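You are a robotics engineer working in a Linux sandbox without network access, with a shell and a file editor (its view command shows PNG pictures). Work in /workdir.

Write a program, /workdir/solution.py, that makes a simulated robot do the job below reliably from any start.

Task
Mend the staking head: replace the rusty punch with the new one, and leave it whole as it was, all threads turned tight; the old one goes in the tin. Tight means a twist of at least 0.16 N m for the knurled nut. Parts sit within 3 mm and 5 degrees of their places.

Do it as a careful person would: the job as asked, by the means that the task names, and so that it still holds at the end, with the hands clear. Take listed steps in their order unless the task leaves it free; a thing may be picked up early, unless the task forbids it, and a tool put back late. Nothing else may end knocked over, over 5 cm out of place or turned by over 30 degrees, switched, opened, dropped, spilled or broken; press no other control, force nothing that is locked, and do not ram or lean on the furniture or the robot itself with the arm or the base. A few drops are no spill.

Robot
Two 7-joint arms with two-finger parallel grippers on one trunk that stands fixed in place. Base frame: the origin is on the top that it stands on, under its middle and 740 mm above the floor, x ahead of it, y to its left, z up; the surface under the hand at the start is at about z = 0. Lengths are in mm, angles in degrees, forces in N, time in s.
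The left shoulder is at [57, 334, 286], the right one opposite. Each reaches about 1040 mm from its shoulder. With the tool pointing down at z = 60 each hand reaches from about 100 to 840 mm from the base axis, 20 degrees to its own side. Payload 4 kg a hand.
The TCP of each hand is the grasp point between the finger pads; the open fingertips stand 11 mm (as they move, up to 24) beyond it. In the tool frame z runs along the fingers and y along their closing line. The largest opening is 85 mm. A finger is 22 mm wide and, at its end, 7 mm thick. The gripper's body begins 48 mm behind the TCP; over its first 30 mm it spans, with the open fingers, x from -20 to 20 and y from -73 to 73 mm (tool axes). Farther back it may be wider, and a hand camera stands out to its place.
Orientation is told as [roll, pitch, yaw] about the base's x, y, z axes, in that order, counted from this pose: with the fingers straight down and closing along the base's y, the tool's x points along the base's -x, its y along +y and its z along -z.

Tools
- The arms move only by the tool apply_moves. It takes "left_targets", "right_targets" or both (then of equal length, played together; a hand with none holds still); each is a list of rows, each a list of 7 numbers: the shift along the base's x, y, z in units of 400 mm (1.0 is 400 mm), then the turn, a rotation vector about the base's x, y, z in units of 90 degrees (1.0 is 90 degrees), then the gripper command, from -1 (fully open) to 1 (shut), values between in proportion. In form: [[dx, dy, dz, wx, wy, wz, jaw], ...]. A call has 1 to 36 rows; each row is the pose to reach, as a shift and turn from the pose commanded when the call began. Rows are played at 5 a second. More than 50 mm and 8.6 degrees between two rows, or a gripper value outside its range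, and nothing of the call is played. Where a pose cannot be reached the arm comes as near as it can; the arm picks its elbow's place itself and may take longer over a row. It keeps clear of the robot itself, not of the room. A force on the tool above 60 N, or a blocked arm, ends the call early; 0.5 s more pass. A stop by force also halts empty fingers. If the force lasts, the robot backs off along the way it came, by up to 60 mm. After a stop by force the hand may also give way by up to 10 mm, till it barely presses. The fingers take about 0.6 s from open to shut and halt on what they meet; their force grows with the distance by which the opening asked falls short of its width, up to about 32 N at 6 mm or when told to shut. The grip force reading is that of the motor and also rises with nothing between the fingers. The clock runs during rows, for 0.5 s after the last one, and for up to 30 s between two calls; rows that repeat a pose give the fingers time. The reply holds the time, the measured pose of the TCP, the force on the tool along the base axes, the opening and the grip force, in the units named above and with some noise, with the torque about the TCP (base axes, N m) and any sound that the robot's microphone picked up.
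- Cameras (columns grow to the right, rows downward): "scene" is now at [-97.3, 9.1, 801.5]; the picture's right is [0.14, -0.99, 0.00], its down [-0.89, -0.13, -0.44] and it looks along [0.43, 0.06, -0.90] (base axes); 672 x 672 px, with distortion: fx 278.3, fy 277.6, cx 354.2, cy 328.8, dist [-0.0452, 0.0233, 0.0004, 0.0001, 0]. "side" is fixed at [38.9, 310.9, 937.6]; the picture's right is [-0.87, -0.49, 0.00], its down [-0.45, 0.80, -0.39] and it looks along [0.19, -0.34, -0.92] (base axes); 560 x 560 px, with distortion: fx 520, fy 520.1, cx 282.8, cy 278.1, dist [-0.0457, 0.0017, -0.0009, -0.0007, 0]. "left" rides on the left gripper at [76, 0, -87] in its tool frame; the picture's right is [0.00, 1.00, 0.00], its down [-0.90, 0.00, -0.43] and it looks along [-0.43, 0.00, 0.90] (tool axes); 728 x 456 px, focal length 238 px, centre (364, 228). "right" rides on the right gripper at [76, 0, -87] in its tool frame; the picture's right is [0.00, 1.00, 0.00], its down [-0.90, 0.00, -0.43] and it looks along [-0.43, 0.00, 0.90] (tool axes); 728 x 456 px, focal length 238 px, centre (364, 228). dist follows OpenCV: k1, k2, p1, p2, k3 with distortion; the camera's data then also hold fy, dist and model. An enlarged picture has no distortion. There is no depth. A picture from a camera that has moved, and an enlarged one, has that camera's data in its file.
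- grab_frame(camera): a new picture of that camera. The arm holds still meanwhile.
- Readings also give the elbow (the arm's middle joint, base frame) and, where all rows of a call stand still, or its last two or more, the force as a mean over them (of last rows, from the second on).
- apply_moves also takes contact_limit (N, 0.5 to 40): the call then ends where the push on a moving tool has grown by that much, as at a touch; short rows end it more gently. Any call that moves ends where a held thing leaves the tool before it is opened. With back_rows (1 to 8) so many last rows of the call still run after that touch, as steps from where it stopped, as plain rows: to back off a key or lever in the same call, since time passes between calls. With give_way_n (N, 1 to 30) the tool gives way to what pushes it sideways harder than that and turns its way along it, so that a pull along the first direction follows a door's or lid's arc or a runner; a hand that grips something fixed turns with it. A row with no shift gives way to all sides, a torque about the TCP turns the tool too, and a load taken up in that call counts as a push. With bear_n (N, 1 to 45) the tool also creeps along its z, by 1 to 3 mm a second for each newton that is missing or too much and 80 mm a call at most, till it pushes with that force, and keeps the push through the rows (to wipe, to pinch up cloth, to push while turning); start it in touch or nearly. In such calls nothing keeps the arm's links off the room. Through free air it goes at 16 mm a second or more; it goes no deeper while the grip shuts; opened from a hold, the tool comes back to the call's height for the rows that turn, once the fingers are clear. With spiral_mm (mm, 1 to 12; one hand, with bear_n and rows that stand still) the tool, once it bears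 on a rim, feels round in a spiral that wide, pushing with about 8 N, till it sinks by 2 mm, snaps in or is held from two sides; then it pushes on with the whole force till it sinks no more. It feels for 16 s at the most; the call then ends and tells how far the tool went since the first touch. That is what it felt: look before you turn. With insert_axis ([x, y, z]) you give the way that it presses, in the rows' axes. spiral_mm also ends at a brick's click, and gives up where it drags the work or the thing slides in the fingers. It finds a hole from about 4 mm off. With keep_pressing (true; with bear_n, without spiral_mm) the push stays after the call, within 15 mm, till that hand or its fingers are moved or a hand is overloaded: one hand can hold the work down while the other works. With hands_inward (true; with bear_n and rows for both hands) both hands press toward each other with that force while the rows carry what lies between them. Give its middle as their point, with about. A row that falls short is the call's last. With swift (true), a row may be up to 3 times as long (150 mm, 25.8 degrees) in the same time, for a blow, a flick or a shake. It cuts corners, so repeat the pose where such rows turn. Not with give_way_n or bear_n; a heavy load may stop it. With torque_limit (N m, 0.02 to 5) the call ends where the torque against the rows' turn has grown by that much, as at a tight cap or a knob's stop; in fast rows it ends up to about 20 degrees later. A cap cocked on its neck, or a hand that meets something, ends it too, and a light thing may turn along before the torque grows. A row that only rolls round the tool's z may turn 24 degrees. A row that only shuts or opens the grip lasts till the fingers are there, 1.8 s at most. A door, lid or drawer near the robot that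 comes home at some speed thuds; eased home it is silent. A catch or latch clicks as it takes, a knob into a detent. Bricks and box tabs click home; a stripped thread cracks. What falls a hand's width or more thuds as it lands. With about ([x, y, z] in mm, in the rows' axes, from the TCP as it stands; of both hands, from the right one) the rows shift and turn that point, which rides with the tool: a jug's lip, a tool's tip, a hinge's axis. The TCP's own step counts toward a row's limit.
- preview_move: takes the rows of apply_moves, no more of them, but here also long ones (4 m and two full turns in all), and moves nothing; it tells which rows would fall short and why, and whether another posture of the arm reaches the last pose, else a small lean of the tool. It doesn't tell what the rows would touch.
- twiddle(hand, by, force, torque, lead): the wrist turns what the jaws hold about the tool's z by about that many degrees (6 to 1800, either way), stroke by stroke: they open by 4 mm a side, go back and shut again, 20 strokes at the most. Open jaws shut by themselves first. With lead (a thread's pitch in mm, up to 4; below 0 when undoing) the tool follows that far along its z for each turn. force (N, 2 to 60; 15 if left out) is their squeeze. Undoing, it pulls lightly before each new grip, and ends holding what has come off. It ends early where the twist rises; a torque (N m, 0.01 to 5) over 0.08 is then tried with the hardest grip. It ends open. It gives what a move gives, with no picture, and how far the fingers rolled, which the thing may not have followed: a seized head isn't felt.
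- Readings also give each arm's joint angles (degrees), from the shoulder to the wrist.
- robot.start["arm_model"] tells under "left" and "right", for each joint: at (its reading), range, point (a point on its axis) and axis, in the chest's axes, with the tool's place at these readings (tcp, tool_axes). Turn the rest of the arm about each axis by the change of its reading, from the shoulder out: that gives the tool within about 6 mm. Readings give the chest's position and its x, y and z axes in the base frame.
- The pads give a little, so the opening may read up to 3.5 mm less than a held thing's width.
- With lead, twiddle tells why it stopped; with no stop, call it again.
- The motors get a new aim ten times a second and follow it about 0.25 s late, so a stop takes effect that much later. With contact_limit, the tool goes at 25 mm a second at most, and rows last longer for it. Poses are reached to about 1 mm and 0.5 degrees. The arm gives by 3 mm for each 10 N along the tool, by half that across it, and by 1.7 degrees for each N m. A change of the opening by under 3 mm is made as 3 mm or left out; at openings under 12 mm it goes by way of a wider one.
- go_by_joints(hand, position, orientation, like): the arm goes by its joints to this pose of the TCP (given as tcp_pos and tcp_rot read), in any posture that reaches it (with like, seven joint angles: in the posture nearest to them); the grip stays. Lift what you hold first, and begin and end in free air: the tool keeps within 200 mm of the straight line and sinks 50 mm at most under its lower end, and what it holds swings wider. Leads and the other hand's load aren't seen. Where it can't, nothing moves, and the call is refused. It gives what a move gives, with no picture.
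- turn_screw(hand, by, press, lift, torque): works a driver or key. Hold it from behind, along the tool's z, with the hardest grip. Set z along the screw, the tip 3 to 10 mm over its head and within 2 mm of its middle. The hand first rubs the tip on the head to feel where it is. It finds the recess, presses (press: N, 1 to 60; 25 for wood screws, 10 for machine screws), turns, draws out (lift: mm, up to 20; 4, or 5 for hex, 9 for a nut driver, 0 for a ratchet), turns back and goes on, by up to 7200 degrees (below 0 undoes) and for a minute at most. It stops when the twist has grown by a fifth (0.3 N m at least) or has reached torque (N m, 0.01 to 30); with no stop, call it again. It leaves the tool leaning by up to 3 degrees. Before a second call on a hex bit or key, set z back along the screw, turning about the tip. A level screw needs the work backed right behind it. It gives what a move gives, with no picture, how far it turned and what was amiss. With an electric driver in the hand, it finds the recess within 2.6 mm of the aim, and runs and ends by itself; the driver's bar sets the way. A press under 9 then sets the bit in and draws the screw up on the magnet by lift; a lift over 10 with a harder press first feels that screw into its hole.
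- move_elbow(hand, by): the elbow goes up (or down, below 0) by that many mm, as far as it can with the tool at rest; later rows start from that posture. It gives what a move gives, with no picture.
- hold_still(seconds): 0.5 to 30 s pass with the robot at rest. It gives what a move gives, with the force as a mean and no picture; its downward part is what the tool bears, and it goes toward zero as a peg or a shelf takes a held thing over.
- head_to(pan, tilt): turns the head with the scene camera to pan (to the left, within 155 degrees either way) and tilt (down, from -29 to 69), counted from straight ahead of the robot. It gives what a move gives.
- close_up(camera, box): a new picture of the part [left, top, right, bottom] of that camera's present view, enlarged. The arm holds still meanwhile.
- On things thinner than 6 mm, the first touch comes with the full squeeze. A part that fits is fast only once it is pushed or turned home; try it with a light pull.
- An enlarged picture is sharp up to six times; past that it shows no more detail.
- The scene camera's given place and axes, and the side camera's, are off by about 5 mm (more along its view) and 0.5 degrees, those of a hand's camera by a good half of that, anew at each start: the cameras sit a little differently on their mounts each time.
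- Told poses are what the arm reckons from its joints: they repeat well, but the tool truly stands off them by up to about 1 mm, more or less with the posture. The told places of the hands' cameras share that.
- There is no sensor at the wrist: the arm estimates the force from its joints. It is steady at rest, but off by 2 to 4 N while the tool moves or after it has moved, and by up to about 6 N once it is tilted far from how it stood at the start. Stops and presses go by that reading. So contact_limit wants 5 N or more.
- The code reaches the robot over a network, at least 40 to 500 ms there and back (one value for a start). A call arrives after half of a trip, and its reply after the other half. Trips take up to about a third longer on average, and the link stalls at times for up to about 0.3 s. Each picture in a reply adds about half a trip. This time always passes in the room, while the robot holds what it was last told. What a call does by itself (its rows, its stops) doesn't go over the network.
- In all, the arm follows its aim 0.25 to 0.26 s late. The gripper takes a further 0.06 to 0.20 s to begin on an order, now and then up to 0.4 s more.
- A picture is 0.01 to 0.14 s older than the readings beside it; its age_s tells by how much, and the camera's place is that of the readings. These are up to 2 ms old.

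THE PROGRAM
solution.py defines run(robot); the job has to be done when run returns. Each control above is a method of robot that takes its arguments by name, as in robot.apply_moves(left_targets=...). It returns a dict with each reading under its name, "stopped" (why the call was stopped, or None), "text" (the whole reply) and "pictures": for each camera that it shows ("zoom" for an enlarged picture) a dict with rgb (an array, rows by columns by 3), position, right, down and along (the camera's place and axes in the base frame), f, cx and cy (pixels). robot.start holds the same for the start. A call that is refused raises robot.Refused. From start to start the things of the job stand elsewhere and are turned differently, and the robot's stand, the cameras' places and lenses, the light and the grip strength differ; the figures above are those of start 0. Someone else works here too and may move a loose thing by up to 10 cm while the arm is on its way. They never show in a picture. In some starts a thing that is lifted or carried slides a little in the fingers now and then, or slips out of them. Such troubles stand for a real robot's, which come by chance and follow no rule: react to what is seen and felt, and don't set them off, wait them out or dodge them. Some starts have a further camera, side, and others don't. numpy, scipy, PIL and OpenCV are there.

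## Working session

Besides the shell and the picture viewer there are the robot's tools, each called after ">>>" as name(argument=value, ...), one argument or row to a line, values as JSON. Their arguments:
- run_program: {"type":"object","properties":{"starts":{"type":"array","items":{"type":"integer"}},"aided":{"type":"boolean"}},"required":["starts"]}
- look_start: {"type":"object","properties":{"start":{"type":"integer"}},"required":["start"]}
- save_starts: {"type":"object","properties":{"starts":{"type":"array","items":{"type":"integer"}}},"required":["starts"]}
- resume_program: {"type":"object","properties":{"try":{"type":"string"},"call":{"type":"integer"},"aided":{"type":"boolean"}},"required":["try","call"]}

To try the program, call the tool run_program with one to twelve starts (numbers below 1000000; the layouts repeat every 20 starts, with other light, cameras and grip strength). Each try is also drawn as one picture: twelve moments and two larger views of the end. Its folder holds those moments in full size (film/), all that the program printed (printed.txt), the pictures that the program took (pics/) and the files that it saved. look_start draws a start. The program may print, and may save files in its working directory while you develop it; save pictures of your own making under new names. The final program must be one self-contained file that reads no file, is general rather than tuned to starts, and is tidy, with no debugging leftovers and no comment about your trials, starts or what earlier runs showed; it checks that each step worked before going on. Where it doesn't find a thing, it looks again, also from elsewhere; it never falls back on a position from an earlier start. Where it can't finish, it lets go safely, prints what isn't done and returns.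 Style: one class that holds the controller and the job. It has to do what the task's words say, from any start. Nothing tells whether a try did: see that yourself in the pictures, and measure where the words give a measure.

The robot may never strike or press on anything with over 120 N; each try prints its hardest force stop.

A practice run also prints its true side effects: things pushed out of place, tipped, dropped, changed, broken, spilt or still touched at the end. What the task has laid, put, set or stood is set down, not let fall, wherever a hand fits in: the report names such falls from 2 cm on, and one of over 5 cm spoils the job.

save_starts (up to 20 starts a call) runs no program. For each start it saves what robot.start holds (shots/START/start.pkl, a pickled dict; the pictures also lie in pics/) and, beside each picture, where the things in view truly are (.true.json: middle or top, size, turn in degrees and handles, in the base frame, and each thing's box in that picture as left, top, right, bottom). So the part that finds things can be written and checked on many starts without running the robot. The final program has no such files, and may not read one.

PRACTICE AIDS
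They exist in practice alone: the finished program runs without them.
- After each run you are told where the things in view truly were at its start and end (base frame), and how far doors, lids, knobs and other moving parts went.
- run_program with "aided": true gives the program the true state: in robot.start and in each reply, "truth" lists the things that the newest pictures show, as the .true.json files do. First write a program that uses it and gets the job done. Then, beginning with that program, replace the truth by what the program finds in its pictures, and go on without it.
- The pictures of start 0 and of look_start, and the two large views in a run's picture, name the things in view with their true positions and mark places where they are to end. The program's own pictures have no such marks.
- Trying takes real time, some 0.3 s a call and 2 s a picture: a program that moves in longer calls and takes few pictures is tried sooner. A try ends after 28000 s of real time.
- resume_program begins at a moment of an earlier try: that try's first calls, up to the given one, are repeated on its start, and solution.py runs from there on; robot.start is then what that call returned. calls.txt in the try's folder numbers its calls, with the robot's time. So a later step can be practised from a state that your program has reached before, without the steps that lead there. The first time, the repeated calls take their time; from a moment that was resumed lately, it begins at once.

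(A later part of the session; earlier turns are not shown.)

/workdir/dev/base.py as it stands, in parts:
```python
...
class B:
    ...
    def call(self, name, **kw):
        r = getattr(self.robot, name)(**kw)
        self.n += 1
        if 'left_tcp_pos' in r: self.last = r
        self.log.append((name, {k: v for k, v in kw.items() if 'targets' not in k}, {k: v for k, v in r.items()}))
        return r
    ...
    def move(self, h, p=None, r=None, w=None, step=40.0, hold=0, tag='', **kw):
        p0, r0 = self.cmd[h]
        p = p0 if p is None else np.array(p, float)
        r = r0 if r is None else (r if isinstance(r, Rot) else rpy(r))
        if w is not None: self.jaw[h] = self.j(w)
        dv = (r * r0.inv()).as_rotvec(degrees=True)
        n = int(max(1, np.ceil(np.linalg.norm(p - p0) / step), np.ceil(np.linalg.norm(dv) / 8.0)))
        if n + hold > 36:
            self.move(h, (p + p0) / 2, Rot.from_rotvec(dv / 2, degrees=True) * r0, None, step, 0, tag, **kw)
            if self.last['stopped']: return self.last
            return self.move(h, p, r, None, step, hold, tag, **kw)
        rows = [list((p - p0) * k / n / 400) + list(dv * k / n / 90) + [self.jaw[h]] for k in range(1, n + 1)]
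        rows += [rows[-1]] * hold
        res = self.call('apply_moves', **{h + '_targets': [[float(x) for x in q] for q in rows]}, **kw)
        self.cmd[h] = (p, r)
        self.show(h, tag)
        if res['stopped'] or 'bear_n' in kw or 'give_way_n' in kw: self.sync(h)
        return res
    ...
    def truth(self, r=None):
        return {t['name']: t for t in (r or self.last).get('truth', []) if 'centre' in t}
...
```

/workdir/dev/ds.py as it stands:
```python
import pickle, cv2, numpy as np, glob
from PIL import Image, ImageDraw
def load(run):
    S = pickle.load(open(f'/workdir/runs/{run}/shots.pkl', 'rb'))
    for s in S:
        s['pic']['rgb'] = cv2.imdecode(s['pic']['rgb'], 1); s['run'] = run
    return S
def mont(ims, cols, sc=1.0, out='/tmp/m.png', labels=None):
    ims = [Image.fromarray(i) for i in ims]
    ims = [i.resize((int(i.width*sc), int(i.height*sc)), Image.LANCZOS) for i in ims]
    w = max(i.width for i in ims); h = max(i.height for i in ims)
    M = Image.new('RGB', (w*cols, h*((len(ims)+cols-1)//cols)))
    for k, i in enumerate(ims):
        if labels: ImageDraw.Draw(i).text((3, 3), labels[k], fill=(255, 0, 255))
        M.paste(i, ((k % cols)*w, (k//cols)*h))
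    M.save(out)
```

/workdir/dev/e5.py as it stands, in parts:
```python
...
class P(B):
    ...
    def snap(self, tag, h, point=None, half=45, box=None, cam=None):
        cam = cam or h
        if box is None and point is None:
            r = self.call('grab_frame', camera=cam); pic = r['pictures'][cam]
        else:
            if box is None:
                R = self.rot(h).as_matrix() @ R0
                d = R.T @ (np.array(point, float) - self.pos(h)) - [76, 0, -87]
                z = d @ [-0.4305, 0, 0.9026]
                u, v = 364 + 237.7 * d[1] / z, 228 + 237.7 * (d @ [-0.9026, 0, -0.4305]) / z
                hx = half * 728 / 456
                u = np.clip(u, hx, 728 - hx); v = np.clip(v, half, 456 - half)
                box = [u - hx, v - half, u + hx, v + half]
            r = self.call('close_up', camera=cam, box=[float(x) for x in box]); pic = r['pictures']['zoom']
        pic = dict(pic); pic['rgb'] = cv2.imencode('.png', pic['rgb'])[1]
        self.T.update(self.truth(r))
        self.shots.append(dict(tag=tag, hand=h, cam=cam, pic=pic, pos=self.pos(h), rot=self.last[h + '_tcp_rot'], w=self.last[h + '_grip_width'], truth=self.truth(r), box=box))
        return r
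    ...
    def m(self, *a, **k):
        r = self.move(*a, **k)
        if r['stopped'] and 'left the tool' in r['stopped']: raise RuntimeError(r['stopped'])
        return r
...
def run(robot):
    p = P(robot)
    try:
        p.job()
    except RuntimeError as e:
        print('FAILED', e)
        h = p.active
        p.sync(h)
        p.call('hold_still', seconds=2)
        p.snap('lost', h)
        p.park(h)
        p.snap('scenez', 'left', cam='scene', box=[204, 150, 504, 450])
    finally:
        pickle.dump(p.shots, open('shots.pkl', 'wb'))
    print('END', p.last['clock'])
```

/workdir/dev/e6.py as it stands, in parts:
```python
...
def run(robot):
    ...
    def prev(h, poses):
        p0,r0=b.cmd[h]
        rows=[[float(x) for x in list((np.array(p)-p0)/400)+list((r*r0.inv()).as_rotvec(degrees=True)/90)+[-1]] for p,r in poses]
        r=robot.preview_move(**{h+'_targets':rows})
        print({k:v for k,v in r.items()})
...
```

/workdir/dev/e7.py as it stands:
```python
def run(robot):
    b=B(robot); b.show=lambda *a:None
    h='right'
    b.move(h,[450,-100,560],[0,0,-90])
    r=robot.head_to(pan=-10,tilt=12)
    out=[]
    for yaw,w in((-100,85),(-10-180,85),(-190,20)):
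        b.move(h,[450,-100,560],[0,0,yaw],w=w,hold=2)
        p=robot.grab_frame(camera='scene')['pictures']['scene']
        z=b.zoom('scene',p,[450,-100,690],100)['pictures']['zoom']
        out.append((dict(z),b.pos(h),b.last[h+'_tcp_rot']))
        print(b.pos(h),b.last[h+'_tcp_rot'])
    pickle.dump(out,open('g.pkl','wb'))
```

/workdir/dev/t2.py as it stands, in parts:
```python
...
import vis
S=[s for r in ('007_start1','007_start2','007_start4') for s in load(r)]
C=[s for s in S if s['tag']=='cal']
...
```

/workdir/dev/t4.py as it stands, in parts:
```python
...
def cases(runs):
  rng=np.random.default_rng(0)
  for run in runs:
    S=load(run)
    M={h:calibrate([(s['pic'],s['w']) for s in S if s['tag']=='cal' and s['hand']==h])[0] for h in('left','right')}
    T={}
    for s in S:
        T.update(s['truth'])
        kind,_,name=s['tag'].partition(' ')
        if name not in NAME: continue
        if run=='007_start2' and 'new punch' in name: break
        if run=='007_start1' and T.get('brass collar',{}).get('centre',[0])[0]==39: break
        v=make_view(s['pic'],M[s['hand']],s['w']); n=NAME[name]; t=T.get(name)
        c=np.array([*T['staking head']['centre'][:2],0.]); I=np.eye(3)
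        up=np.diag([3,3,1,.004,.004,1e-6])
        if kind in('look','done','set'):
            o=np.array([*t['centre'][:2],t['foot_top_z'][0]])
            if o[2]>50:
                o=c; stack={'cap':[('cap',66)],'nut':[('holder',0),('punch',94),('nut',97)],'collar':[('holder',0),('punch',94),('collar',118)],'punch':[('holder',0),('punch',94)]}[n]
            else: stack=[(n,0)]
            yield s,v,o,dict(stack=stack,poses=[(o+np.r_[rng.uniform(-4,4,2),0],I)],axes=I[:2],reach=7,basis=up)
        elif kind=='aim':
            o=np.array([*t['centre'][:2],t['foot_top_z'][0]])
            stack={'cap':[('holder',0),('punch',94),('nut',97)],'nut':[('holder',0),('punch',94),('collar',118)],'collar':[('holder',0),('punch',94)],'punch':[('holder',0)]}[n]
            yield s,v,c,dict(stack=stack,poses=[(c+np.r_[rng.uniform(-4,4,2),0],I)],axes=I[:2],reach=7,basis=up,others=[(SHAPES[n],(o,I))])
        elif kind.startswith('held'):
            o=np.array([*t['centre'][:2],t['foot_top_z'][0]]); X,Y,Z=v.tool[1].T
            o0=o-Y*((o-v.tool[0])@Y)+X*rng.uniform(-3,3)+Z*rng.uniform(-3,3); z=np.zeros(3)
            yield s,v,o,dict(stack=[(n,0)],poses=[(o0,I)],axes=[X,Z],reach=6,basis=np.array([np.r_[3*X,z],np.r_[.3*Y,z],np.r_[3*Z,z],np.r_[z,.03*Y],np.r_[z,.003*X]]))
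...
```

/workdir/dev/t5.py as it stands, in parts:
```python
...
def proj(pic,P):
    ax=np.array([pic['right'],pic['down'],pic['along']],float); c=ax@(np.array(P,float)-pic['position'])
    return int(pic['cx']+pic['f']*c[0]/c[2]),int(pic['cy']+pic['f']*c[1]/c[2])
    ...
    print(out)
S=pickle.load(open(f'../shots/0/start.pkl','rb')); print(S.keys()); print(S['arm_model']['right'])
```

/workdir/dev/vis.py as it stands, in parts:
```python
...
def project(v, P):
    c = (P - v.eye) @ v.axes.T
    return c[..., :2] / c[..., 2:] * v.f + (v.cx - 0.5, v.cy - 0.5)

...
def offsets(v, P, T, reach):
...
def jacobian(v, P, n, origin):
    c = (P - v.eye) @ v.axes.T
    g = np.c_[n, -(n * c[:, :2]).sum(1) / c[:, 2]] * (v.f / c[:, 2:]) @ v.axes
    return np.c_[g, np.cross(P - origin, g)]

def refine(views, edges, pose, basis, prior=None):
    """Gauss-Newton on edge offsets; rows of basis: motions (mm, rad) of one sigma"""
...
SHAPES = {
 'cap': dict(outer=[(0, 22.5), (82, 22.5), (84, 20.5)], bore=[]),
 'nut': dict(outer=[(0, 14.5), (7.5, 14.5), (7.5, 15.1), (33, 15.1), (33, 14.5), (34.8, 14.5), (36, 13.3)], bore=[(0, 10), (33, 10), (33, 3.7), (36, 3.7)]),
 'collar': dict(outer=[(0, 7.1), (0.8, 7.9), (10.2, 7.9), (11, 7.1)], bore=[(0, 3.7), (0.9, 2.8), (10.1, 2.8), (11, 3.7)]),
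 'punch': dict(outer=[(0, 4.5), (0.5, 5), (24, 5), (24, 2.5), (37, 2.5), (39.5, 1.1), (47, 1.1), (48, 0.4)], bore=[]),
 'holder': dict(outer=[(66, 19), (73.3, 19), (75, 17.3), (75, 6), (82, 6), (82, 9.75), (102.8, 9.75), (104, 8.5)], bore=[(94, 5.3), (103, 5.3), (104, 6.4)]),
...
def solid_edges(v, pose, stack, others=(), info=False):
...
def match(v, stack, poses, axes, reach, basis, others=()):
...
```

View /tmp/m.png

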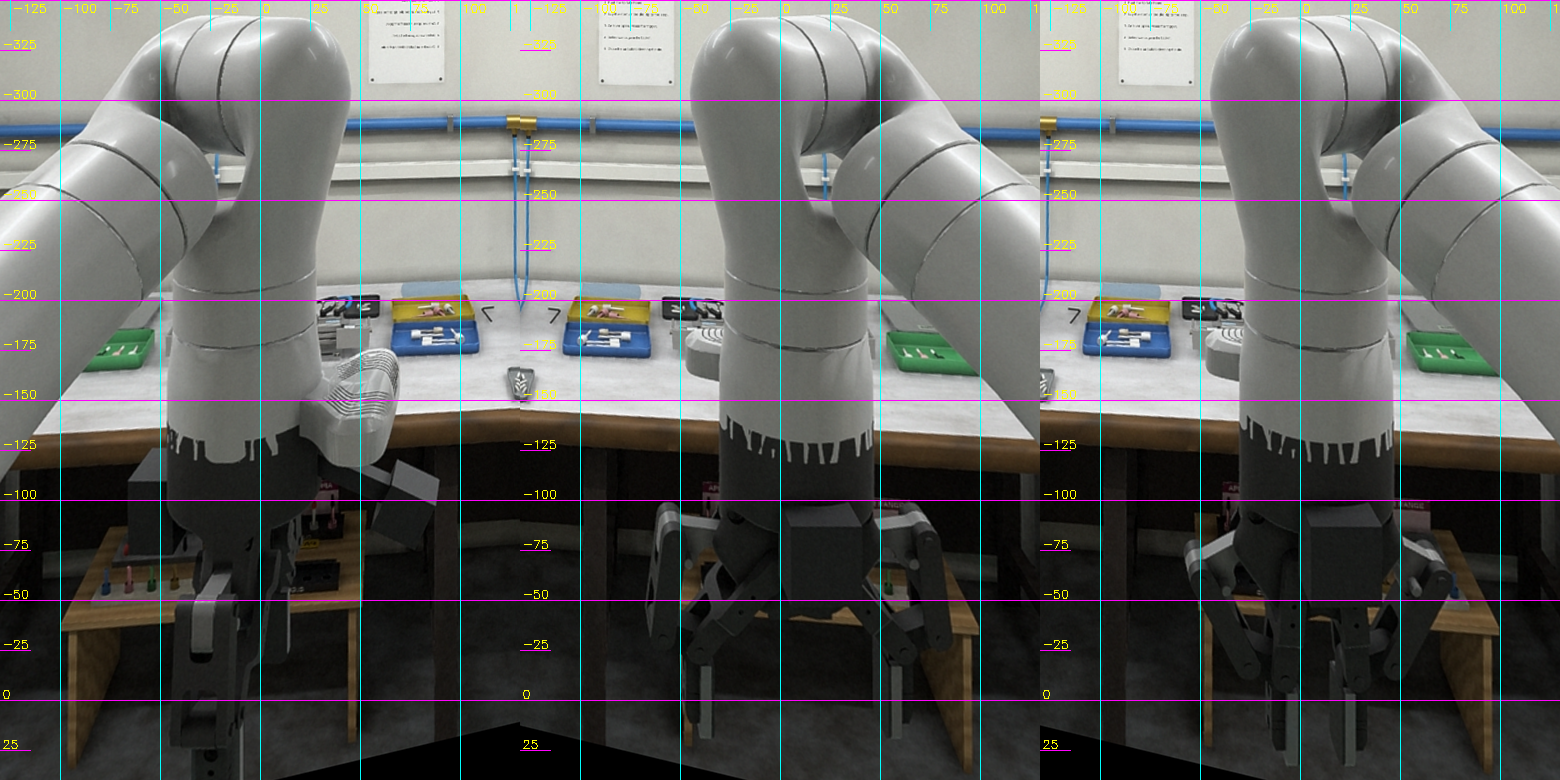

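```bash
cd /workdir/dev; cat > t7.py <<'E'
from t4 import *
import vis
rows={}
for s,v,o,kw in cases(['007_start1','007_start2','007_start4']):
    pose,q=match(v,**kw)
    kind,_,name=s['tag'].partition(' ')
    e=((pose[0]-o)@v.tool[1])
    n,z0=kw['stack'][-1]; sh=np.array(SHAPES[n]['outer'],float)
    P=pose[0]+np.outer(np.linspace(.15,.5 if n=='punch' else .7,12)*sh[-1,0]+z0,pose[1][:,2])
    uv=project(v,P).round().astype(int); uv=uv[(uv>0).all(1)&(uv[:,0]<728)&(uv[:,1]<456)]
    hsv=cv2.cvtColor(cv2.blur(v.rgb,(5,5)),cv2.COLOR_RGB2HSV)
    g=(hsv[...,0]>55)&(hsv[...,0]<95)&(hsv[...,1]>50)
    rows.setdefault((name,kind[:4]),[]).append(f"{e[0]:4.1f},{e[1]:4.1f},{e[2]:4.1f} q{q*100:.0f} "+(str(np.median(hsv[uv[:,1],uv[:,0]],0).astype(int).tolist()).replace(' ','')+f"t{np.median(hsv[g][:,2]) if g.sum()>500 else 0:.0f}" if kind in('look','set') else ''))
for k,r in rows.items(): print(k,' | '.join(r))
E
python3 t7.py
```

```text
('guard cap', 'look') -0.4, 1.2,-0.8 q89 [23,194,187]t121 | -0.0, 0.4,-0.9 q90 [23,195,200]t128 |  0.1,-1.2,-0.0 q94 [23,182,161]t81 |  0.7,-0.3,-0.2 q95 [22,175,133]t91
('guard cap', 'held')  0.2,-0.2,-0.6 q87  |  0.0,-0.0,-0.3 q88  |  0.1, 0.5,-0.9 q86  |  0.1, 0.0,-1.5 q90  |  0.3, 0.0, 0.1 q83  |  0.6,-0.0, 0.3 q85  |  1.1,-0.6,-0.7 q83  |  0.3,-0.8,-0.3 q84 
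('guard cap', 'set') -0.1, 0.3,-0.5 q96 [24,199,138]t118 |  0.5, 0.2,-1.0 q96 [24,206,173]t122 |  0.8,-0.7,-0.3 q94 [23,204,106]t84
('knurled nut', 'look') -0.1, 1.2,-2.3 q72 [110,33,60]t115 |  0.4, 0.2,-2.3 q74 [111,22,60]t132 |  0.6,-1.0,-1.3 q68 [113,29,84]t92 |  1.2, 0.0,-1.1 q73 [113,28,51]t89
('knurled nut', 'held')  0.1,-0.0,-2.4 q65  | -0.2, 0.4,-1.8 q67  |  0.1,-0.2,-2.0 q65  | -0.1, 0.2,-1.8 q69  | -0.1, 0.3,-0.7 q66  |  1.0, 0.6,-1.0 q68  |  0.5, 0.3,-1.1 q65  |  0.5, 0.1,-0.5 q66 
('knurled nut', 'set')  0.8, 0.1,-2.0 q78 [105,36,55]t114 |  0.6,-0.4,-1.8 q74 [105,25,30]t121 |  1.1,-0.2,-0.9 q74 [110,27,39]t82
('brass collar', 'look')  0.3, 1.2,-1.6 q77 [17,183,70]t109 | -0.9, 7.7,-1.3 q93 [27,141,253]t143 |  0.4, 0.3,-1.9 q73 [18,188,94]t123 |  0.4,-0.8,-0.6 q71 [20,170,153]t97 |  1.5,-0.3,-0.5 q82 [26,114,182]t85
('brass collar', 'held')  0.0, 0.8,-1.8 q76  |  0.3, 0.5,-1.3 q79  |  0.6,-0.1,-2.3 q75  |  0.5, 0.2,-1.3 q73  |  0.2,-0.8, 0.1 q74  |  0.2,-0.6, 0.0 q74  |  0.8,-0.7,-0.2 q73  |  0.2,-0.6, 0.5 q73 
('brass collar', 'set') -0.5, 0.2,-1.0 q74 [22,181,55]t99 |  0.2,-0.4,-1.1 q72 [22,193,46]t109 |  1.8,-0.3,-0.2 q85 [22,180,84]t78
('rusty punch', 'look') -0.0, 1.0,-1.1 q76 [11,146,62]t117 | -0.2,-0.2,-0.3 q69 [11,155,71]t96 |  1.5, 0.5,-1.2 q74 [11,159,69]t101
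('rusty punch', 'held') -0.2,-0.1,-0.5 q66  | -0.5,-0.6, 0.4 q59  | -1.9,-0.4, 2.3 q51  | -2.3,-0.6, 2.2 q45  | -2.0, 0.6, 2.2 q61  | -3.4, 0.3, 4.2 q60 
('rusty punch', 'set') -0.3, 0.5,-0.0 q88 [9,163,68]t104 | -1.0,-0.8, 0.7 q82 [9,170,71]t107 |  0.0, 0.0, 0.1 q89 [9,190,54]t90
('new punch', 'look') -0.0, 0.3,-0.1 q66 [78,15,132]t114 |  0.7, 0.1, 0.2 q64 [53,18,103]t91
('new punch', 'held') -1.2, 0.5, 2.0 q71  | -0.7, 0.0, 0.3 q73  | -0.3, 0.0, 1.6 q75  | -0.2,-0.2, 1.0 q76 
('new punch', 'aim')  0.8,-0.5,-0.7 q75  |  0.1,-0.9,-0.1 q72 
('new punch', 'done')  1.1,-0.6,-0.8 q68  |  0.5,-0.6,-0.2 q65 
('brass collar', 'aim')  0.5,-0.8,-0.3 q70 
('brass collar', 'done')  0.8,-1.0,-1.0 q71 
('knurled nut', 'aim')  0.2,-1.0,-0.6 q73 
('knurled nut', 'done') -0.4,-0.0,-0.8 q64 
('guard cap', 'aim')  0.3,-0.7,-0.8 q59 
('guard cap', 'done')  0.3,-0.3,-0.7 q90 
```

```bash
cd /workdir/dev; cat > t8.py <<'E'
from t4 import *
import vis
C=list(cases(['007_start1','007_start2','007_start4']))
C=[c for c in C if not(c[0]['tag'].startswith('held') and 'rusty' in c[0]['tag'])]
poses=[match(v,**kw)[0] for s,v,o,kw in C]
for it in range(4):
    names=list(SHAPES); off={}; N=0
    for n in names: off[n]=N; N+=2*(len(SHAPES[n]['outer'])+len(SHAPES[n]['bore']))
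    A=np.eye(N)/0.5**2; b=np.zeros(N); st={}
    for k,(s,v,o,kw) in enumerate(C):
        edges=lambda v,pose:solid_edges(v,pose,kw['stack'],kw.get('others',()))
        poses[k]=pose=refine([v],edges,poses[k],kw['basis'])
        P,T,I=solid_edges(v,pose,kw['stack'],kw.get('others',()),info=True)
        n_,d,w=offsets(v,P,T,3); J=jacobian(v,P,n_,pose[0]); Js=np.zeros((len(P),N)); i=0
        for n,rows,oo,R in I:
            for th,a,bb,t,ring in rows:
                er=R@[np.cos(th),np.sin(th),0]
                for idx,wt in((int(a),1-t),(int(bb),t)):
                    Js[i,off[n]+2*idx]+=wt*J[i,:3]@R[:,2]*ring; Js[i,off[n]+2*idx+1]+=wt*J[i,:3]@er
                st.setdefault((n,int(a),int(ring)),[]).append(w[i]*(abs(d[i])<1.2)); i+=1
        w=w/(1+(d/1.5)**2)/4; Jp=J@kw['basis'].T
        Hp=np.eye(Jp.shape[1])+(Jp.T*w)@Jp; Hps=(Jp.T*w)@Js
        A+=((Js.T*w)@Js-Hps.T@np.linalg.solve(Hp,Hps))/10; b+=((Js.T*w)@d-Hps.T@np.linalg.solve(Hp,(Jp.T*w)@d))/10
    x=np.linalg.solve(A,b)
    for n in names:
        no=len(SHAPES[n]['outer']); al=np.vstack([SHAPES[n]['outer'],np.array(SHAPES[n]['bore']).reshape(-1,2)])
        al=al+x[off[n]:off[n]+2*len(al)].reshape(-1,2)
        SHAPES[n]=dict(outer=al[:no].tolist(),bore=al[no:].tolist())
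for n in names:
    al=SHAPES[n]['outer']+SHAPES[n]['bore']
    print(n,' '.join(f"({z:.1f},{r:.2f})[{np.mean(st.get((n,i,1),[0]))*100:.0f}/{len(st.get((n,i,1),[]))}]" for i,(z,r) in enumerate(al)))
ims=[]
for k,(s,v,o,kw) in enumerate(C):
    if s['run']=='007_start4' and s['tag'] in('look knurled nut','aim new punch','aim knurled nut','held3 new punch','set brass collar','held3 knurled nut'):
        P=solid_edges(v,poses[k],kw['stack'],kw.get('others',()))[0]; c=project(v,P).mean(0).astype(int); x0=np.clip(c[0]-110,0,508); y0=np.clip(c[1]-140,0,176)
        im=np.uint8(255*(v.rgb/255.)**.6)[y0:y0+280,x0:x0+220]; ims.append(cv2.resize(im,None,fx=2,fy=2,interpolation=cv2.INTER_CUBIC))
mont(ims,4,.9)
E
python3 t8.py
```

```text
cap (0.0,22.56)[92/506] (81.9,22.53)[77/878] (84.0,20.51)[74/868]
nut (0.2,14.39)[92/549] (7.5,14.51)[0/0] (8.0,15.06)[39/568] (33.2,14.99)[34/752] (32.9,14.60)[24/621] (35.0,14.49)[79/1224] (36.1,13.51)[73/1224] (0.0,10.00)[0/0] (33.0,10.00)[0/0] (33.0,3.98)[29/247] (36.1,3.86)[96/566]
collar (0.0,7.10)[0/0] (0.5,7.80)[83/657] (10.2,7.88)[78/1248] (11.2,7.19)[87/1140] (0.0,3.70)[0/0] (0.9,2.80)[30/21] (10.0,2.86)[63/392] (11.2,3.49)[90/545]
punch (-0.0,4.70)[66/120] (0.5,4.94)[63/227] (24.0,5.01)[66/562] (23.8,2.39)[64/182] (36.8,2.53)[47/474] (39.5,1.10)[0/0] (47.0,1.09)[0/0] (48.0,0.40)[0/0]
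holder (65.9,18.80)[51/565] (73.0,18.87)[74/1000] (75.1,17.40)[81/974] (75.0,6.00)[0/0] (82.0,6.00)[0/0] (82.0,9.73)[66/545] (102.8,9.76)[46/771] (104.1,8.74)[81/732] (94.0,5.12)[45/50] (102.3,5.18)[48/379] (104.1,6.09)[88/480]
```

View /tmp/m.png

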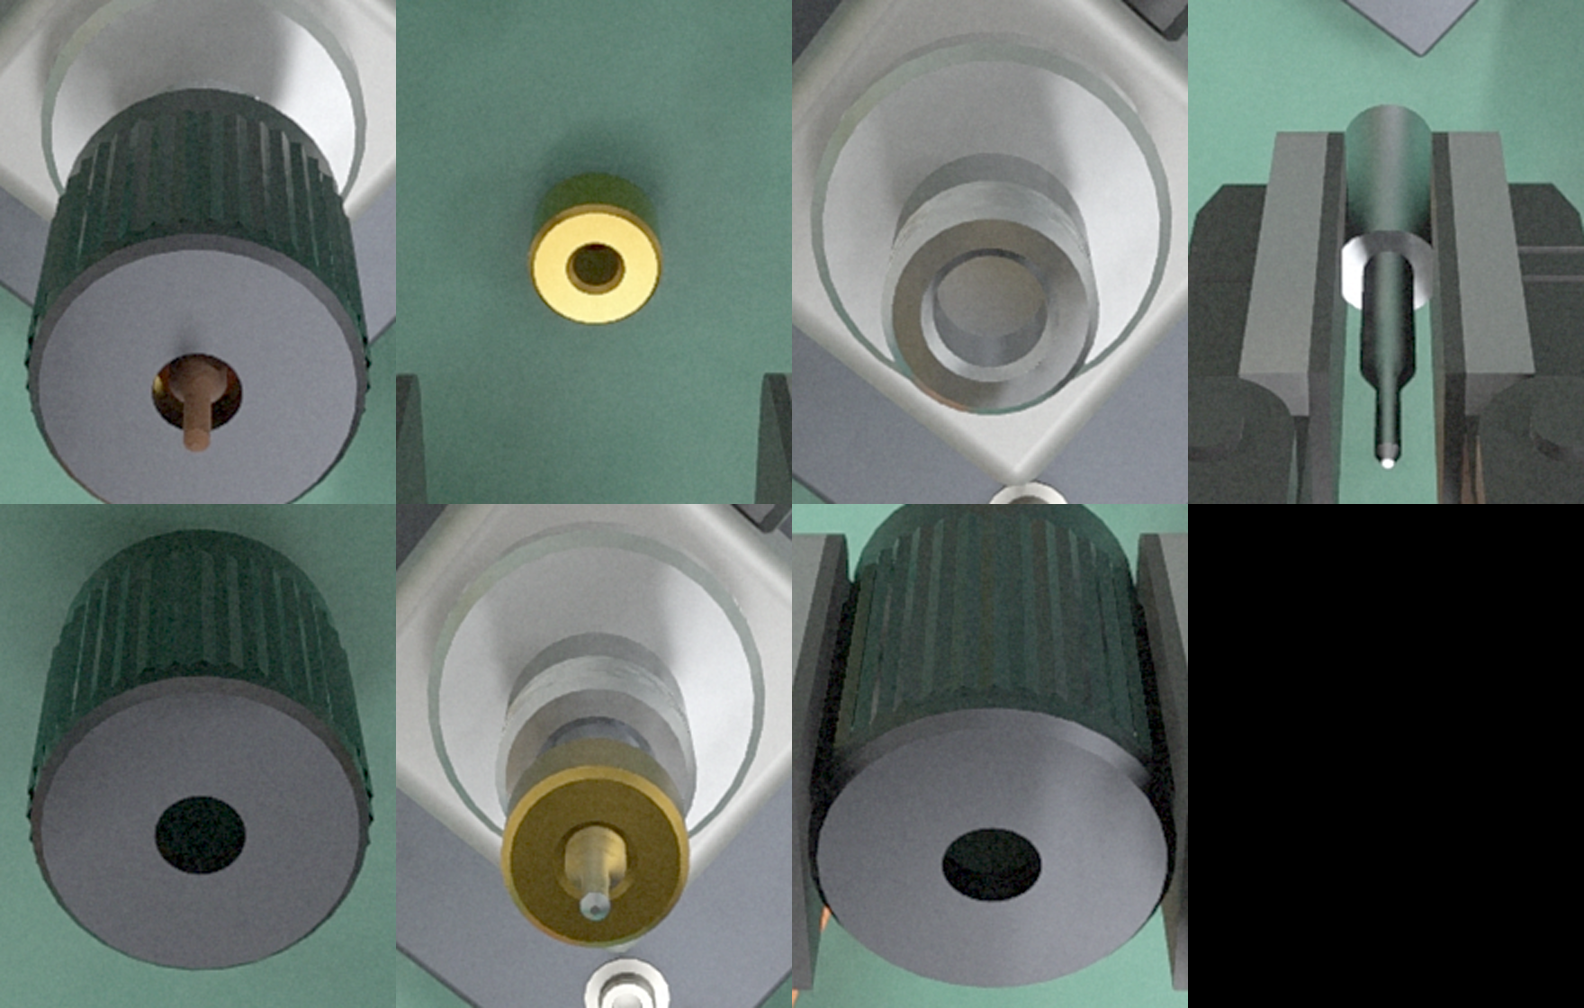

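```bash
cd /workdir/dev; cat > core.py <<'E'
"""Mend the staking head: swap its rusty punch for the new one and put it together again.

The head camera gives the layout of the bench. The hand cameras place each part by fitting the
edges of its profile to an enlarged picture. Lengths are in mm, angles in degrees, forces in N.

A pose is (middle of a part's base, 3 x 3 axes whose z runs up the part).
A stance is [x, y, z, yaw, pitch] of a tool; a pitch above 0 raises its camera.
"""
from types import SimpleNamespace as Record

import cv2
import numpy as np
from scipy.spatial.transform import Rotation

UP = np.array([0.0, 0.0, 1.0])
LEVEL = np.eye(3)

# The hand, in its tool frame.
TOOL_DOWN = np.diag([-1.0, 1.0, -1.0])
WIDE_OPEN = 85.0
WRIST = 310.0
PAD = Record(half=10.95, length=37.45, rubber=1.62, thick=6.7, corner=4.9)
CAMERA_AT = np.array([76.4, 0.0, -86.9])
CAMERA_AXES = np.array([[0, 1, 0], [-0.9026, 0, -0.4305], [-0.4305, 0, 0.9026]])
PITCH_RANGE = (-36, 66)
CLEAR_HEIGHT = 165.0

# Profiles of the round things: (height, radius, whether that ring shows as an edge).
SHAPES = {name: Record(outer=np.array(outer, float), bore=np.array(bore, float)) for name, outer, bore in (
    ('cap', [(0, 22.55, 1), (82, 22.55, 1), (84, 20.5, 1)], [(0, 20, 1), (80, 20, 0)]),
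    ('nut', [(0, 14.4, 1), (8, 14.5, 0), (8, 15, 0), (33, 15, 0), (33, 14.5, 0), (35, 14.5, 1), (36, 13.5, 1)],
     [(0, 10, 1), (33, 10, 0), (33, 3.85, 0), (36, 3.85, 1)]),
    ('collar', [(0, 7.2, 1), (0.7, 7.9, 1), (10.3, 7.9, 1), (11, 7.2, 1)],
     [(0, 3.5, 1), (1, 2.85, 1), (10, 2.85, 1), (11, 3.5, 1)]),
    ('punch', [(0, 4.7, 1), (0.4, 5, 1), (24, 5, 1), (24, 2.45, 1), (37, 2.5, 1), (39.5, 1.1, 0), (47, 1.1, 1),
               (48, 0.4, 0)], [(0, 0, 0)]),
    ('holder', [(66, 18.85, 1), (73, 18.85, 1), (75, 17.4, 1), (75, 6, 0), (82, 6, 0), (82, 9.75, 1),
                (102.8, 9.75, 1), (104, 8.75, 1)], [(94, 5.2, 0), (102.5, 5.2, 1), (104, 6.1, 1)]))}

# seat: height of the base on the head; rest: the same before it is screwed down; push: force that seats it;
# grip, side_grip: how far the pads stay from the base of the standing and of the lying part.
CAP, NUT, COLLAR, OLD, NEW = 'guard cap', 'knurled nut', 'brass collar', 'rusty punch', 'new punch'
PARTS = {
    CAP: Record(shape='cap', length=84, radius=22.5, seat=66, rest=66, push=20, grip=42, side_grip=30,
                opening=70, colour='yellow'),
    NUT: Record(shape='nut', length=36, radius=15, seat=97, rest=102, push=7, grip=2, side_grip=3,
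                opening=50, colour='dark'),
    COLLAR: Record(shape='collar', length=11, radius=7.9, seat=118, rest=118, push=7, grip=1.6, side_grip=-2,
                   opening=32, colour='brass'),
    OLD: Record(shape='punch', length=48, radius=5, seat=94, rest=94, push=8, grip=13, side_grip=5,
                opening=28, colour='orange'),
    NEW: Record(shape='punch', length=48, radius=5, seat=94, rest=94, push=8, grip=13, side_grip=5,
                opening=28, colour='grey')}
PLATE_TOP, BODY_TOP, HOLDER_TOP = 10.0, 66.0, 104.0
BLOCK_TOP, BLOCK_FLOOR, TIN_TOP, TIN_FLOOR = 16.0, 6.0, 25.0, 4.0
THREAD_LEAD, NUT_TORQUE = 1.5, 0.3

# Ranges of hue, saturation and brightness; the brightness is relative to that of the bench.
COLOURS = {'bench': ((58, 45, 0.3), (96, 255, 9)), 'yellow': ((18, 115, 0.4), (31, 255, 9)),
           'brass': ((14, 90, 0.25), (36, 255, 9)), 'orange': ((3, 95, 0.3), (15, 255, 9)),
           'white': ((0, 0, 1.25), (180, 75, 9)), 'grey': ((0, 0, 0.6), (180, 60, 9)),
           'dark': ((0, 0, 0), (180, 255, 0.55)), 'slate': ((97, 0, 0.2), (140, 130, 1.1))}

# The map of the bench: the x and y of each cell.
CELL = 2.0
MAP = np.stack(np.meshgrid(np.arange(-120, 600, CELL), np.arange(-520, 520, CELL), indexing='ij'), -1)

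EDGE_BINS = 12
FIT_OK = 0.5
ATTEMPTS = 5


class Mender:
    """The controller and the job. A step that fails raises RuntimeError and is begun anew."""

    def __init__(self, robot):
        self.robot = robot
        self.readings = robot.start
        chest = np.array(robot.start['chest position'], float)
        self.shoulders = {hand: chest + [*robot.start['arm_model'][hand]['point'][0][:2], 0]
                          for hand in ('left', 'right')}
        self.hand = 'right'
        self.parked = set()
        self.openings = dict.fromkeys(self.shoulders, WIDE_OPEN)
        self.mounts = {}
        self.held = None
        self.stack = [OLD, COLLAR, NUT, CAP]
        self.places = {}
        self.head = self.head_yaw = self.tin = self.block = None
        self.first_view = self.free = self.leaflet = self.head_in_scene = None

    # ------------------------------------------------------------------ the job

    def run(self):
        steps = [('find the head, the tin and the new punch', self.find_layout, ())]
        steps += [(f'take off the {part}', self.take_off, (part,)) for part in (CAP, NUT, COLLAR)]
        steps += [(f'put the {OLD} in the tin', self.scrap, ())]
        steps += [(f'fit the {part}', self.put_on, (part,)) for part in (NEW, COLLAR, NUT, CAP)]
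        steps += [('take the hands away', self.park_both, ())]
        for index, (title, step, arguments) in enumerate(steps):
            if not self.attempt(title, step, arguments):
                print('Not done:', '; '.join(entry[0] for entry in steps[index:]))
                self.attempt('take the hands away', self.park_both, ())
                return
        print('The staking head is mended.')

    def attempt(self, title, step, arguments):
        for _ in range(ATTEMPTS):
            try:
                step(*arguments)
                return True
            except RuntimeError as trouble:
                print(f'Trying to {title}: {trouble}.')
                self.let_go()
        return False

    def let_go(self):
        """Leave the hand empty and above everything."""
        try:
            if self.held:
                self.set_down(self.held.part)
        except RuntimeError as trouble:
            print(f'Setting down: {trouble}.')
        try:
            if self.held:
                self.lower(self.stance() * [1, 1, 0, 1, 1], 6)
                self.release()
            self.rise()
        except RuntimeError as trouble:
            print(f'Letting go: {trouble}.')
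            self.held = None

    def take_off(self, part):
        self.pick(part)
        self.set_down(part)

    def scrap(self):
        if OLD not in self.stack and self.in_tin(self.locate(OLD)):
            return
        self.pick(OLD)
        pitch = self.resting_pitch(self.held.pose)[0]
        hover = self.go_best([(self.rate(self.hand, stance, OLD), stance) for stance in self.stances_over(
            self.tin.at, TIN_FLOOR, pitch)], 60)
        for _ in range(4):
            before = self.tin.at
            self.find_tin_from_hand()
            if np.linalg.norm(self.tin.at - before) < 15:
                break
            hover = self.go_best([(self.rate(self.hand, stance, OLD), stance) for stance in self.stances_over(
                self.tin.at, TIN_FLOOR, pitch)], 60)
        else:
            raise RuntimeError('the tin does not stay under the hand')
        self.stand_on(OLD, self.tin.at, TIN_FLOOR, hover[3])
        self.find_tin_from_hand()
        if not self.in_tin(self.locate(OLD)):
            raise RuntimeError('the punch is not in the tin')

    def put_on(self, part):
        for _ in range(5):
            self.pick(part)
            pitch, turns = self.resting_pitch(self.held.pose)
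            if turns == 0 and -15 < pitch < 40:
                break
            self.set_down(part)
        else:
            raise RuntimeError('it cannot be gripped upright')
        self.insert(part)
        if part == NUT:
            self.tighten()
        self.move([self.raised(self.stance(), self.stack_top() + 55 - self.lowest(self.stance()))])
        pose = self.see_on_head(part)
        if pose is None or abs(pose[0][2] - self.head[2] - PARTS[part].seat) > 2:
            self.forget(part)
            raise RuntimeError('it does not sit in its place')

    # ------------------------------------------------------------------ handling parts

    def pick(self, part):
        """Grip a part wherever it is and lift it clear."""
        spec = PARTS[part]
        for _ in range(5):
            pose = self.locate(part)
            hover = self.reach_for(part, pose)
            seen = self.see_on_head(part, 16) if part in self.stack else self.see_loose(part, pose, 22)
            if seen is None:
                self.forget(part)
                continue
            self.places[part] = seen
            grip = self.grip_stance(part, seen, self.yaw_across(seen, hover[3]), hover[4])
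            if self.clearance(grip, part, spec.opening) < 1:
                continue
            self.move([np.r_[grip[:2], hover[2], grip[3:]]])
            arrived = self.lower(grip, 8)
            seen = seen if part in self.stack else self.see_loose(part, seen, 4)
            if arrived and seen is not None:
                break
            self.rise()
            if seen is None:
                self.forget(part)
        else:
            raise RuntimeError(f'the fingers do not get round the {part}')
        origin, axes = self.tool()
        at = (seen[0] - origin) @ axes * [1, 0, 1]
        grasp = Record(part=part, pose=(at, self.axes_along(seen[1][:, 2] @ axes * [1, 0, 1])))
        on_head = part in self.stack
        if on_head and part == NUT:
            self.unscrew()
        else:
            self.fingers(0)
        if abs(self.width() - 2 * spec.radius + 0.5) > 2.5:
            raise RuntimeError(f'the fingers closed to {self.width():.1f} mm, not on the {part}')
        self.forget(part)
        self.held = grasp
        now = self.stance()
        lift = max(self.stack_top() + 8 - self.lowest(now), 15) if on_head else 15
        if self.move([self.raised(now, lift)], step=4, contact_limit=25):
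            self.release()
            raise RuntimeError(f'the {part} does not come free')

    def reach_for(self, part, pose):
        """Bring the better hand over the best grip on a part."""
        spec, axis = PARTS[part], pose[1][:, 2]
        if abs(axis[2]) > 0.7:
            yaws = range(0, 360, 15)
            pitches = (0, 20, 32) if axis[2] > 0 else (0, 60, -30)
        else:
            yaws = np.degrees(np.arctan2(axis[1], axis[0])) + np.array([0, 180])
            pitches = (0, 20, 60, -30)
        options = {hand: [] for hand in self.shoulders}
        for yaw in yaws:
            for pitch in (0,) if part == NUT and part in self.stack else pitches:
                stance = self.grip_stance(part, pose, yaw, pitch)
                in_tool = (None, self.frame(stance).T @ pose[1])
                regrips = 0 if part == OLD else self.resting_pitch(in_tool)[1]
                for hand, entries in options.items():
                    onward = self.tin.at if part == OLD else self.head[:2]
                    cost = self.rate(hand, stance, part, spec.opening) + 200 * regrips
                    entries.append((cost + self.strain(hand, np.r_[onward, 60, 0, 0]) / 2, stance))
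        top = self.prism_of(part, pose).top
        return self.go_with_best_hand(options, top + 50 - self.lowest(stance), spec.opening)

    def set_down(self, part):
        """Put the held part on a free spot, as near to upright as the grip allows."""
        pitch, turns = self.resting_pitch(self.held.pose)
        options = []
        for price, spot in self.spots():
            for stance in self.stances_over(spot, 0, pitch):
                cost = price + self.rate(self.hand, stance, part, PARTS[part].opening)
                if turns == 1:
                    cost += self.cost_to_stand_up(part, self.held_pose(stance))
                options.append((cost, stance))
        hover = self.go_best(options, 25)
        self.stand_on(part, self.middle(part, self.held_pose(hover))[:2], 0, hover[3])

    def cost_to_stand_up(self, part, pose):
        yaw = np.degrees(np.arctan2(pose[1][1, 2], pose[1][0, 2]))
        return min(self.rate(hand, self.grip_stance(part, pose, yaw + turn, pitch), part, PARTS[part].opening)
                   for hand in self.shoulders for turn, pitch in ((0, 60), (180, -30)))

    def stand_on(self, part, spot, ground, yaw):
        """Lower the held part till it touches, let it go and see how it stays."""
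        self.check_hold()
        goal = self.stances_over(spot, ground, self.resting_pitch(self.held.pose)[0], [yaw])[0]
        self.move([self.raised(goal, 20)])
        self.lower(self.raised(goal, -8), 6, slack=13)
        if self.stance()[2] > goal[2] + 6:
            self.rise()
            self.free[np.linalg.norm(MAP - spot, axis=2) < 40] = 0
            raise RuntimeError(f'something is under the {part}')
        pose = self.held_pose(np.r_[self.stance()[:2], goal[2:]])
        self.release()
        self.move([self.raised(self.stance(), self.prism_of(part, pose).top + 50 - self.lowest(self.stance()))])
        self.places[part] = self.see_loose(part, pose, 8)

    def insert(self, part):
        """Line the held part up with the head, push it home and let it go."""
        spec = PARTS[part]
        for attempt in range(3):
            pitch = self.resting_pitch(self.held.pose)[0]
            options = [(self.rate(self.hand, stance, part, spec.opening, on_head=True), stance)
                       for stance in self.stances_over(self.head[:2], spec.rest, pitch)]
            aim = self.go_best(options, self.stack_top() + 22 - spec.rest, back=32)
            self.check_hold()
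            if not self.find_axis(self.view_of_head(), 8):
                raise RuntimeError('the head is not seen from the hand')
            pitch, turns = self.resting_pitch(self.held.pose)
            if turns:
                raise RuntimeError(f'the {part} has turned in the fingers')
            home = self.stances_over(self.head[:2], self.head[2] + spec.rest, pitch, [aim[3]])[0]
            above = self.raised(home, self.stack_top() + 6 - spec.rest)
            self.move([np.r_[home[:2], aim[2], home[3:]], above], step=10)
            if self.check_hold():
                continue
            self.lower(self.raised(home, -8), spec.push, slack=10.5)
            if self.stance()[2] > home[2] + 2.5 and attempt:
                self.move([self.stance()] * 3, bear_n=spec.push, spiral_mm=4, insert_axis=[0, 0, -1])
            if self.stance()[2] < home[2] + 2.5:
                self.release()
                self.stack.append(part)
                self.places[part] = (self.head + UP * spec.seat, LEVEL)
                return
            self.move([np.r_[self.stance()[:2], aim[2], home[3:]]], step=4)
        raise RuntimeError(f'the {part} does not go in')

    def unscrew(self):
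        for _ in range(4):
            reply = self.call('twiddle', hand=self.hand, by=-1800, force=30, torque=0.6, lead=-THREAD_LEAD)
            if self.width() < 2 * PARTS[NUT].radius + 2:
                self.openings[self.hand] = 0
                return
            self.openings[self.hand] = PARTS[NUT].opening
            if reply['stopped']:
                break
        raise RuntimeError('the nut does not come off')

    def tighten(self):
        spec = PARTS[NUT]
        self.move([self.grip_stance(NUT, (self.head + UP * spec.rest, LEVEL), self.stance()[3], 0)], step=5)
        for _ in range(4):
            reply = self.call('twiddle', hand=self.hand, by=1800, force=20, torque=NUT_TORQUE, lead=THREAD_LEAD)
            if reply['stopped']:
                break
        self.fingers(spec.opening)
        if 'rose to the torque' not in (reply['stopped'] or ''):
            raise RuntimeError(f'the nut is not tight ({reply["stopped"] or "it keeps turning"})')

    def release(self):
        part, self.held = self.held.part, None
        self.fingers(PARTS[part].opening)

    def forget(self, part):
        """A part is no longer where it was known to be."""
        self.places[part] = None
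        if part in self.stack:
            self.stack.remove(part)

    def locate(self, part):
        if part in self.stack:
            return self.places.get(part) or (self.head + UP * PARTS[part].seat, LEVEL)
        if self.places.get(part) is None:
            self.places[part] = self.search(part)
        return self.places[part]

    def in_tin(self, pose):
        return self.distance(self.tin, self.middle(OLD, pose)[:2]) < -5 and pose[0][2] < TIN_TOP + 30

    # ------------------------------------------------------------------ geometry of grips

    @staticmethod
    def frame(stance):
        return Rotation.from_euler('yz', [stance[4], stance[3]], degrees=True).as_matrix() @ TOOL_DOWN

    @staticmethod
    def raised(stance, by):
        return stance + [0, 0, by, 0, 0]

    @staticmethod
    def wrap(angle):
        return (angle + 180) % 360 - 180

    @staticmethod
    def axes_along(axis):
        z = axis / np.linalg.norm(axis)
        x = np.cross(LEVEL[np.abs(z).argmin()], z)
        x /= np.linalg.norm(x)
        return np.column_stack([x, np.cross(z, x), z])

    @staticmethod
    def tip(width):
        """How far the fingertips stand beyond the TCP: they swing on 57.5 mm links."""
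        return -33.3 + np.sqrt(57.5 ** 2 - (width / 2 - 5.6) ** 2)

    @staticmethod
    def middle(part, pose):
        return pose[0] + pose[1][:, 2] * PARTS[part].length / 2

    @staticmethod
    def resting_pitch(in_tool):
        """The pitch to set a held part down with, and how many quarter turns that leaves it from upright."""
        axis = in_tool[1][:, 2]
        upright = np.degrees(np.arctan2(axis[0], -axis[2]))
        for quarters in (0, 1, -1, 2):
            pitch = Mender.wrap(upright + 90 * quarters)
            if PITCH_RANGE[0] <= pitch <= PITCH_RANGE[1]:
                return pitch, abs(quarters)

    def pad_reach(self, axes, width, direction):
        """How far the pads stand out from the TCP in a direction."""
        along = direction @ axes
        return ((PAD.half - PAD.corner) * abs(along[0]) + (self.tip(width) - PAD.corner) * along[2] + PAD.corner)

    def grip_stance(self, part, pose, yaw, pitch):
        spec, axis = PARTS[part], pose[1][:, 2]
        axes = self.frame([0, 0, 0, yaw, pitch])
        depth = self.pad_reach(axes, 2 * spec.radius, -UP)
        if abs(axis[2]) > 0.7:
            corner = np.clip(-pitch / 30, -1, 1) * (PAD.half - PAD.corner)
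            offset = axes @ [corner, 0, self.tip(2 * spec.radius) - PAD.corner]
            middle = self.middle(part, pose)
            return np.r_[middle[:2] - offset[:2], middle[2] - spec.length / 2 + spec.grip + depth, yaw, pitch]
        at = pose[0] + axis * (spec.side_grip + self.pad_reach(axes, 2 * spec.radius, -axis))
        return np.r_[at[:2], at[2] - spec.radius + max(1.5, spec.radius - 12) + depth, yaw, pitch]

    def yaw_across(self, pose, yaw):
        """The yaw nearest to a given one at which the fingers close square to a part."""
        axis = pose[1][:, 2]
        if abs(axis[2]) > 0.7:
            return yaw
        return yaw + self.wrap(2 * (np.degrees(np.arctan2(axis[1], axis[0])) - yaw)) / 2

    def held_pose(self, stance):
        axes = self.frame(stance)
        return stance[:3] + axes @ self.held.pose[0], axes @ self.held.pose[1]

    def bottom(self, part, pose):
        spec, rise = PARTS[part], pose[1][2, 2]
        return pose[0][2] + min(rise, 0) * spec.length - spec.radius * np.sqrt(max(1 - rise ** 2, 0))

    def lowest(self, stance):
        """The height of the lowest point of the hand and of what it holds."""
        low = stance[2] - self.pad_reach(self.frame(stance), 2 * PARTS[self.held.part].radius if self.held else 20, -UP)
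        return min(low, self.bottom(self.held.part, self.held_pose(stance))) if self.held else low

    def stances_over(self, spot, ground, pitch, yaws=range(0, 360, 20)):
        """Stances in which the held part rests on the ground with its middle over a spot."""
        stances = []
        for yaw in yaws:
            stance = np.array([0, 0, 0, yaw, pitch], float)
            middle = self.middle(self.held.part, self.held_pose(stance))
            stances.append(stance + [*(spot - middle[:2]), ground - self.lowest(stance), 0, 0])
        return stances

    # ------------------------------------------------------------------ room to work

    @staticmethod
    def prism(at, top, half=(0, 0), radius=0, yaw=0, hollow=False):
        c, s = np.cos(np.radians(yaw)), np.sin(np.radians(yaw))
        return Record(at=np.array(at[:2], float), top=top, half=np.array(half, float), radius=radius,
                      axes=np.array([[c, -s], [s, c]]), hollow=hollow)

    @staticmethod
    def distance(prism, xy):
        """Signed distance from the footprint of a prism."""
        q = np.abs((xy - prism.at) @ prism.axes) - prism.half
        return np.linalg.norm(q.clip(0), axis=-1) + q.max(-1).clip(None, 0) - prism.radius

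    @staticmethod
    def on_map(layer, xy):
        index = np.clip(np.round((xy - MAP[0, 0]) / CELL).astype(int), 0, np.array(layer.shape) - 1)
        return layer[index[..., 0], index[..., 1]]

    def prism_of(self, part, pose):
        spec, axis, middle = PARTS[part], pose[1][:, 2], self.middle(part, pose)
        if abs(axis[2]) > 0.7:
            return self.prism(middle, middle[2] + spec.length / 2, radius=spec.radius)
        return self.prism(middle, middle[2] + spec.radius, (spec.length / 2, spec.radius),
                          yaw=np.degrees(np.arctan2(axis[1], axis[0])))

    def stack_top(self):
        return max([HOLDER_TOP] + [PARTS[part].seat + PARTS[part].length for part in self.stack])

    def platforms(self):
        """Flat tops that a part can lie on, besides the bench."""
        floor = Record(**{**vars(self.tin), 'top': TIN_FLOOR, 'hollow': False})
        return [self.prism(self.head, PLATE_TOP, (60, 60), yaw=self.head_yaw), self.block, floor,
                self.prism(self.head, BODY_TOP, (26, 26), yaw=self.head_yaw)]

    def obstacles(self, but=None, on_head=False):
        prisms = self.platforms() + [self.tin, self.prism((0, 0), 900, radius=55), self.prism((35, 0), 120, (40, 28))]
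        prisms += [self.prism(shoulder, 420, radius=55) for shoulder in self.shoulders.values()]
        if not on_head:
            prisms += [self.prism(self.head, 75, radius=19), self.prism(self.head, self.stack_top(), radius=max(
                [10] + [PARTS[part].radius for part in self.stack]))]
        return prisms + [self.prism_of(part, pose) for part, pose in self.places.items()
                         if pose is not None and part != but and part not in self.stack]

    def hand_points(self, opening):
        """Points on the fingers, the links, the camera and the wrist, in the tool frame."""
        z, y = self.tip(opening), opening / 2
        boxes = (((-10, y, z - 36), (10, y + 7, z - 1)), ((-7, y + 13, z - 36), (7, y + 13, z - 7)),
                 ((-15, y, z - 36), (15, y + 24, z - 36)), ((-20, 5, z - 50), (20, 58 + 0.2 * opening, z - 50)),
                 ((-20, 5, -80), (20, 58 + 0.2 * opening, -80)), ((60, 6, -120), (100, 18, -76)),
                 ((40, 6, -115), (80, 46, -115)))
        points = [np.stack(np.meshgrid(*[np.linspace(a, b, int(np.ceil((b - a) / 10)) + 1) for a, b in zip(*box)]),
                           -1).reshape(-1, 3) for box in boxes]
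        points += [[(43 * np.cos(a), 43 * np.sin(a), -back) for a in np.radians(range(0, 181, 20))
                    for back in range(75, 350, 25)]]
        points = np.vstack(points)
        return np.vstack([points, points * [1, -1, 1]])

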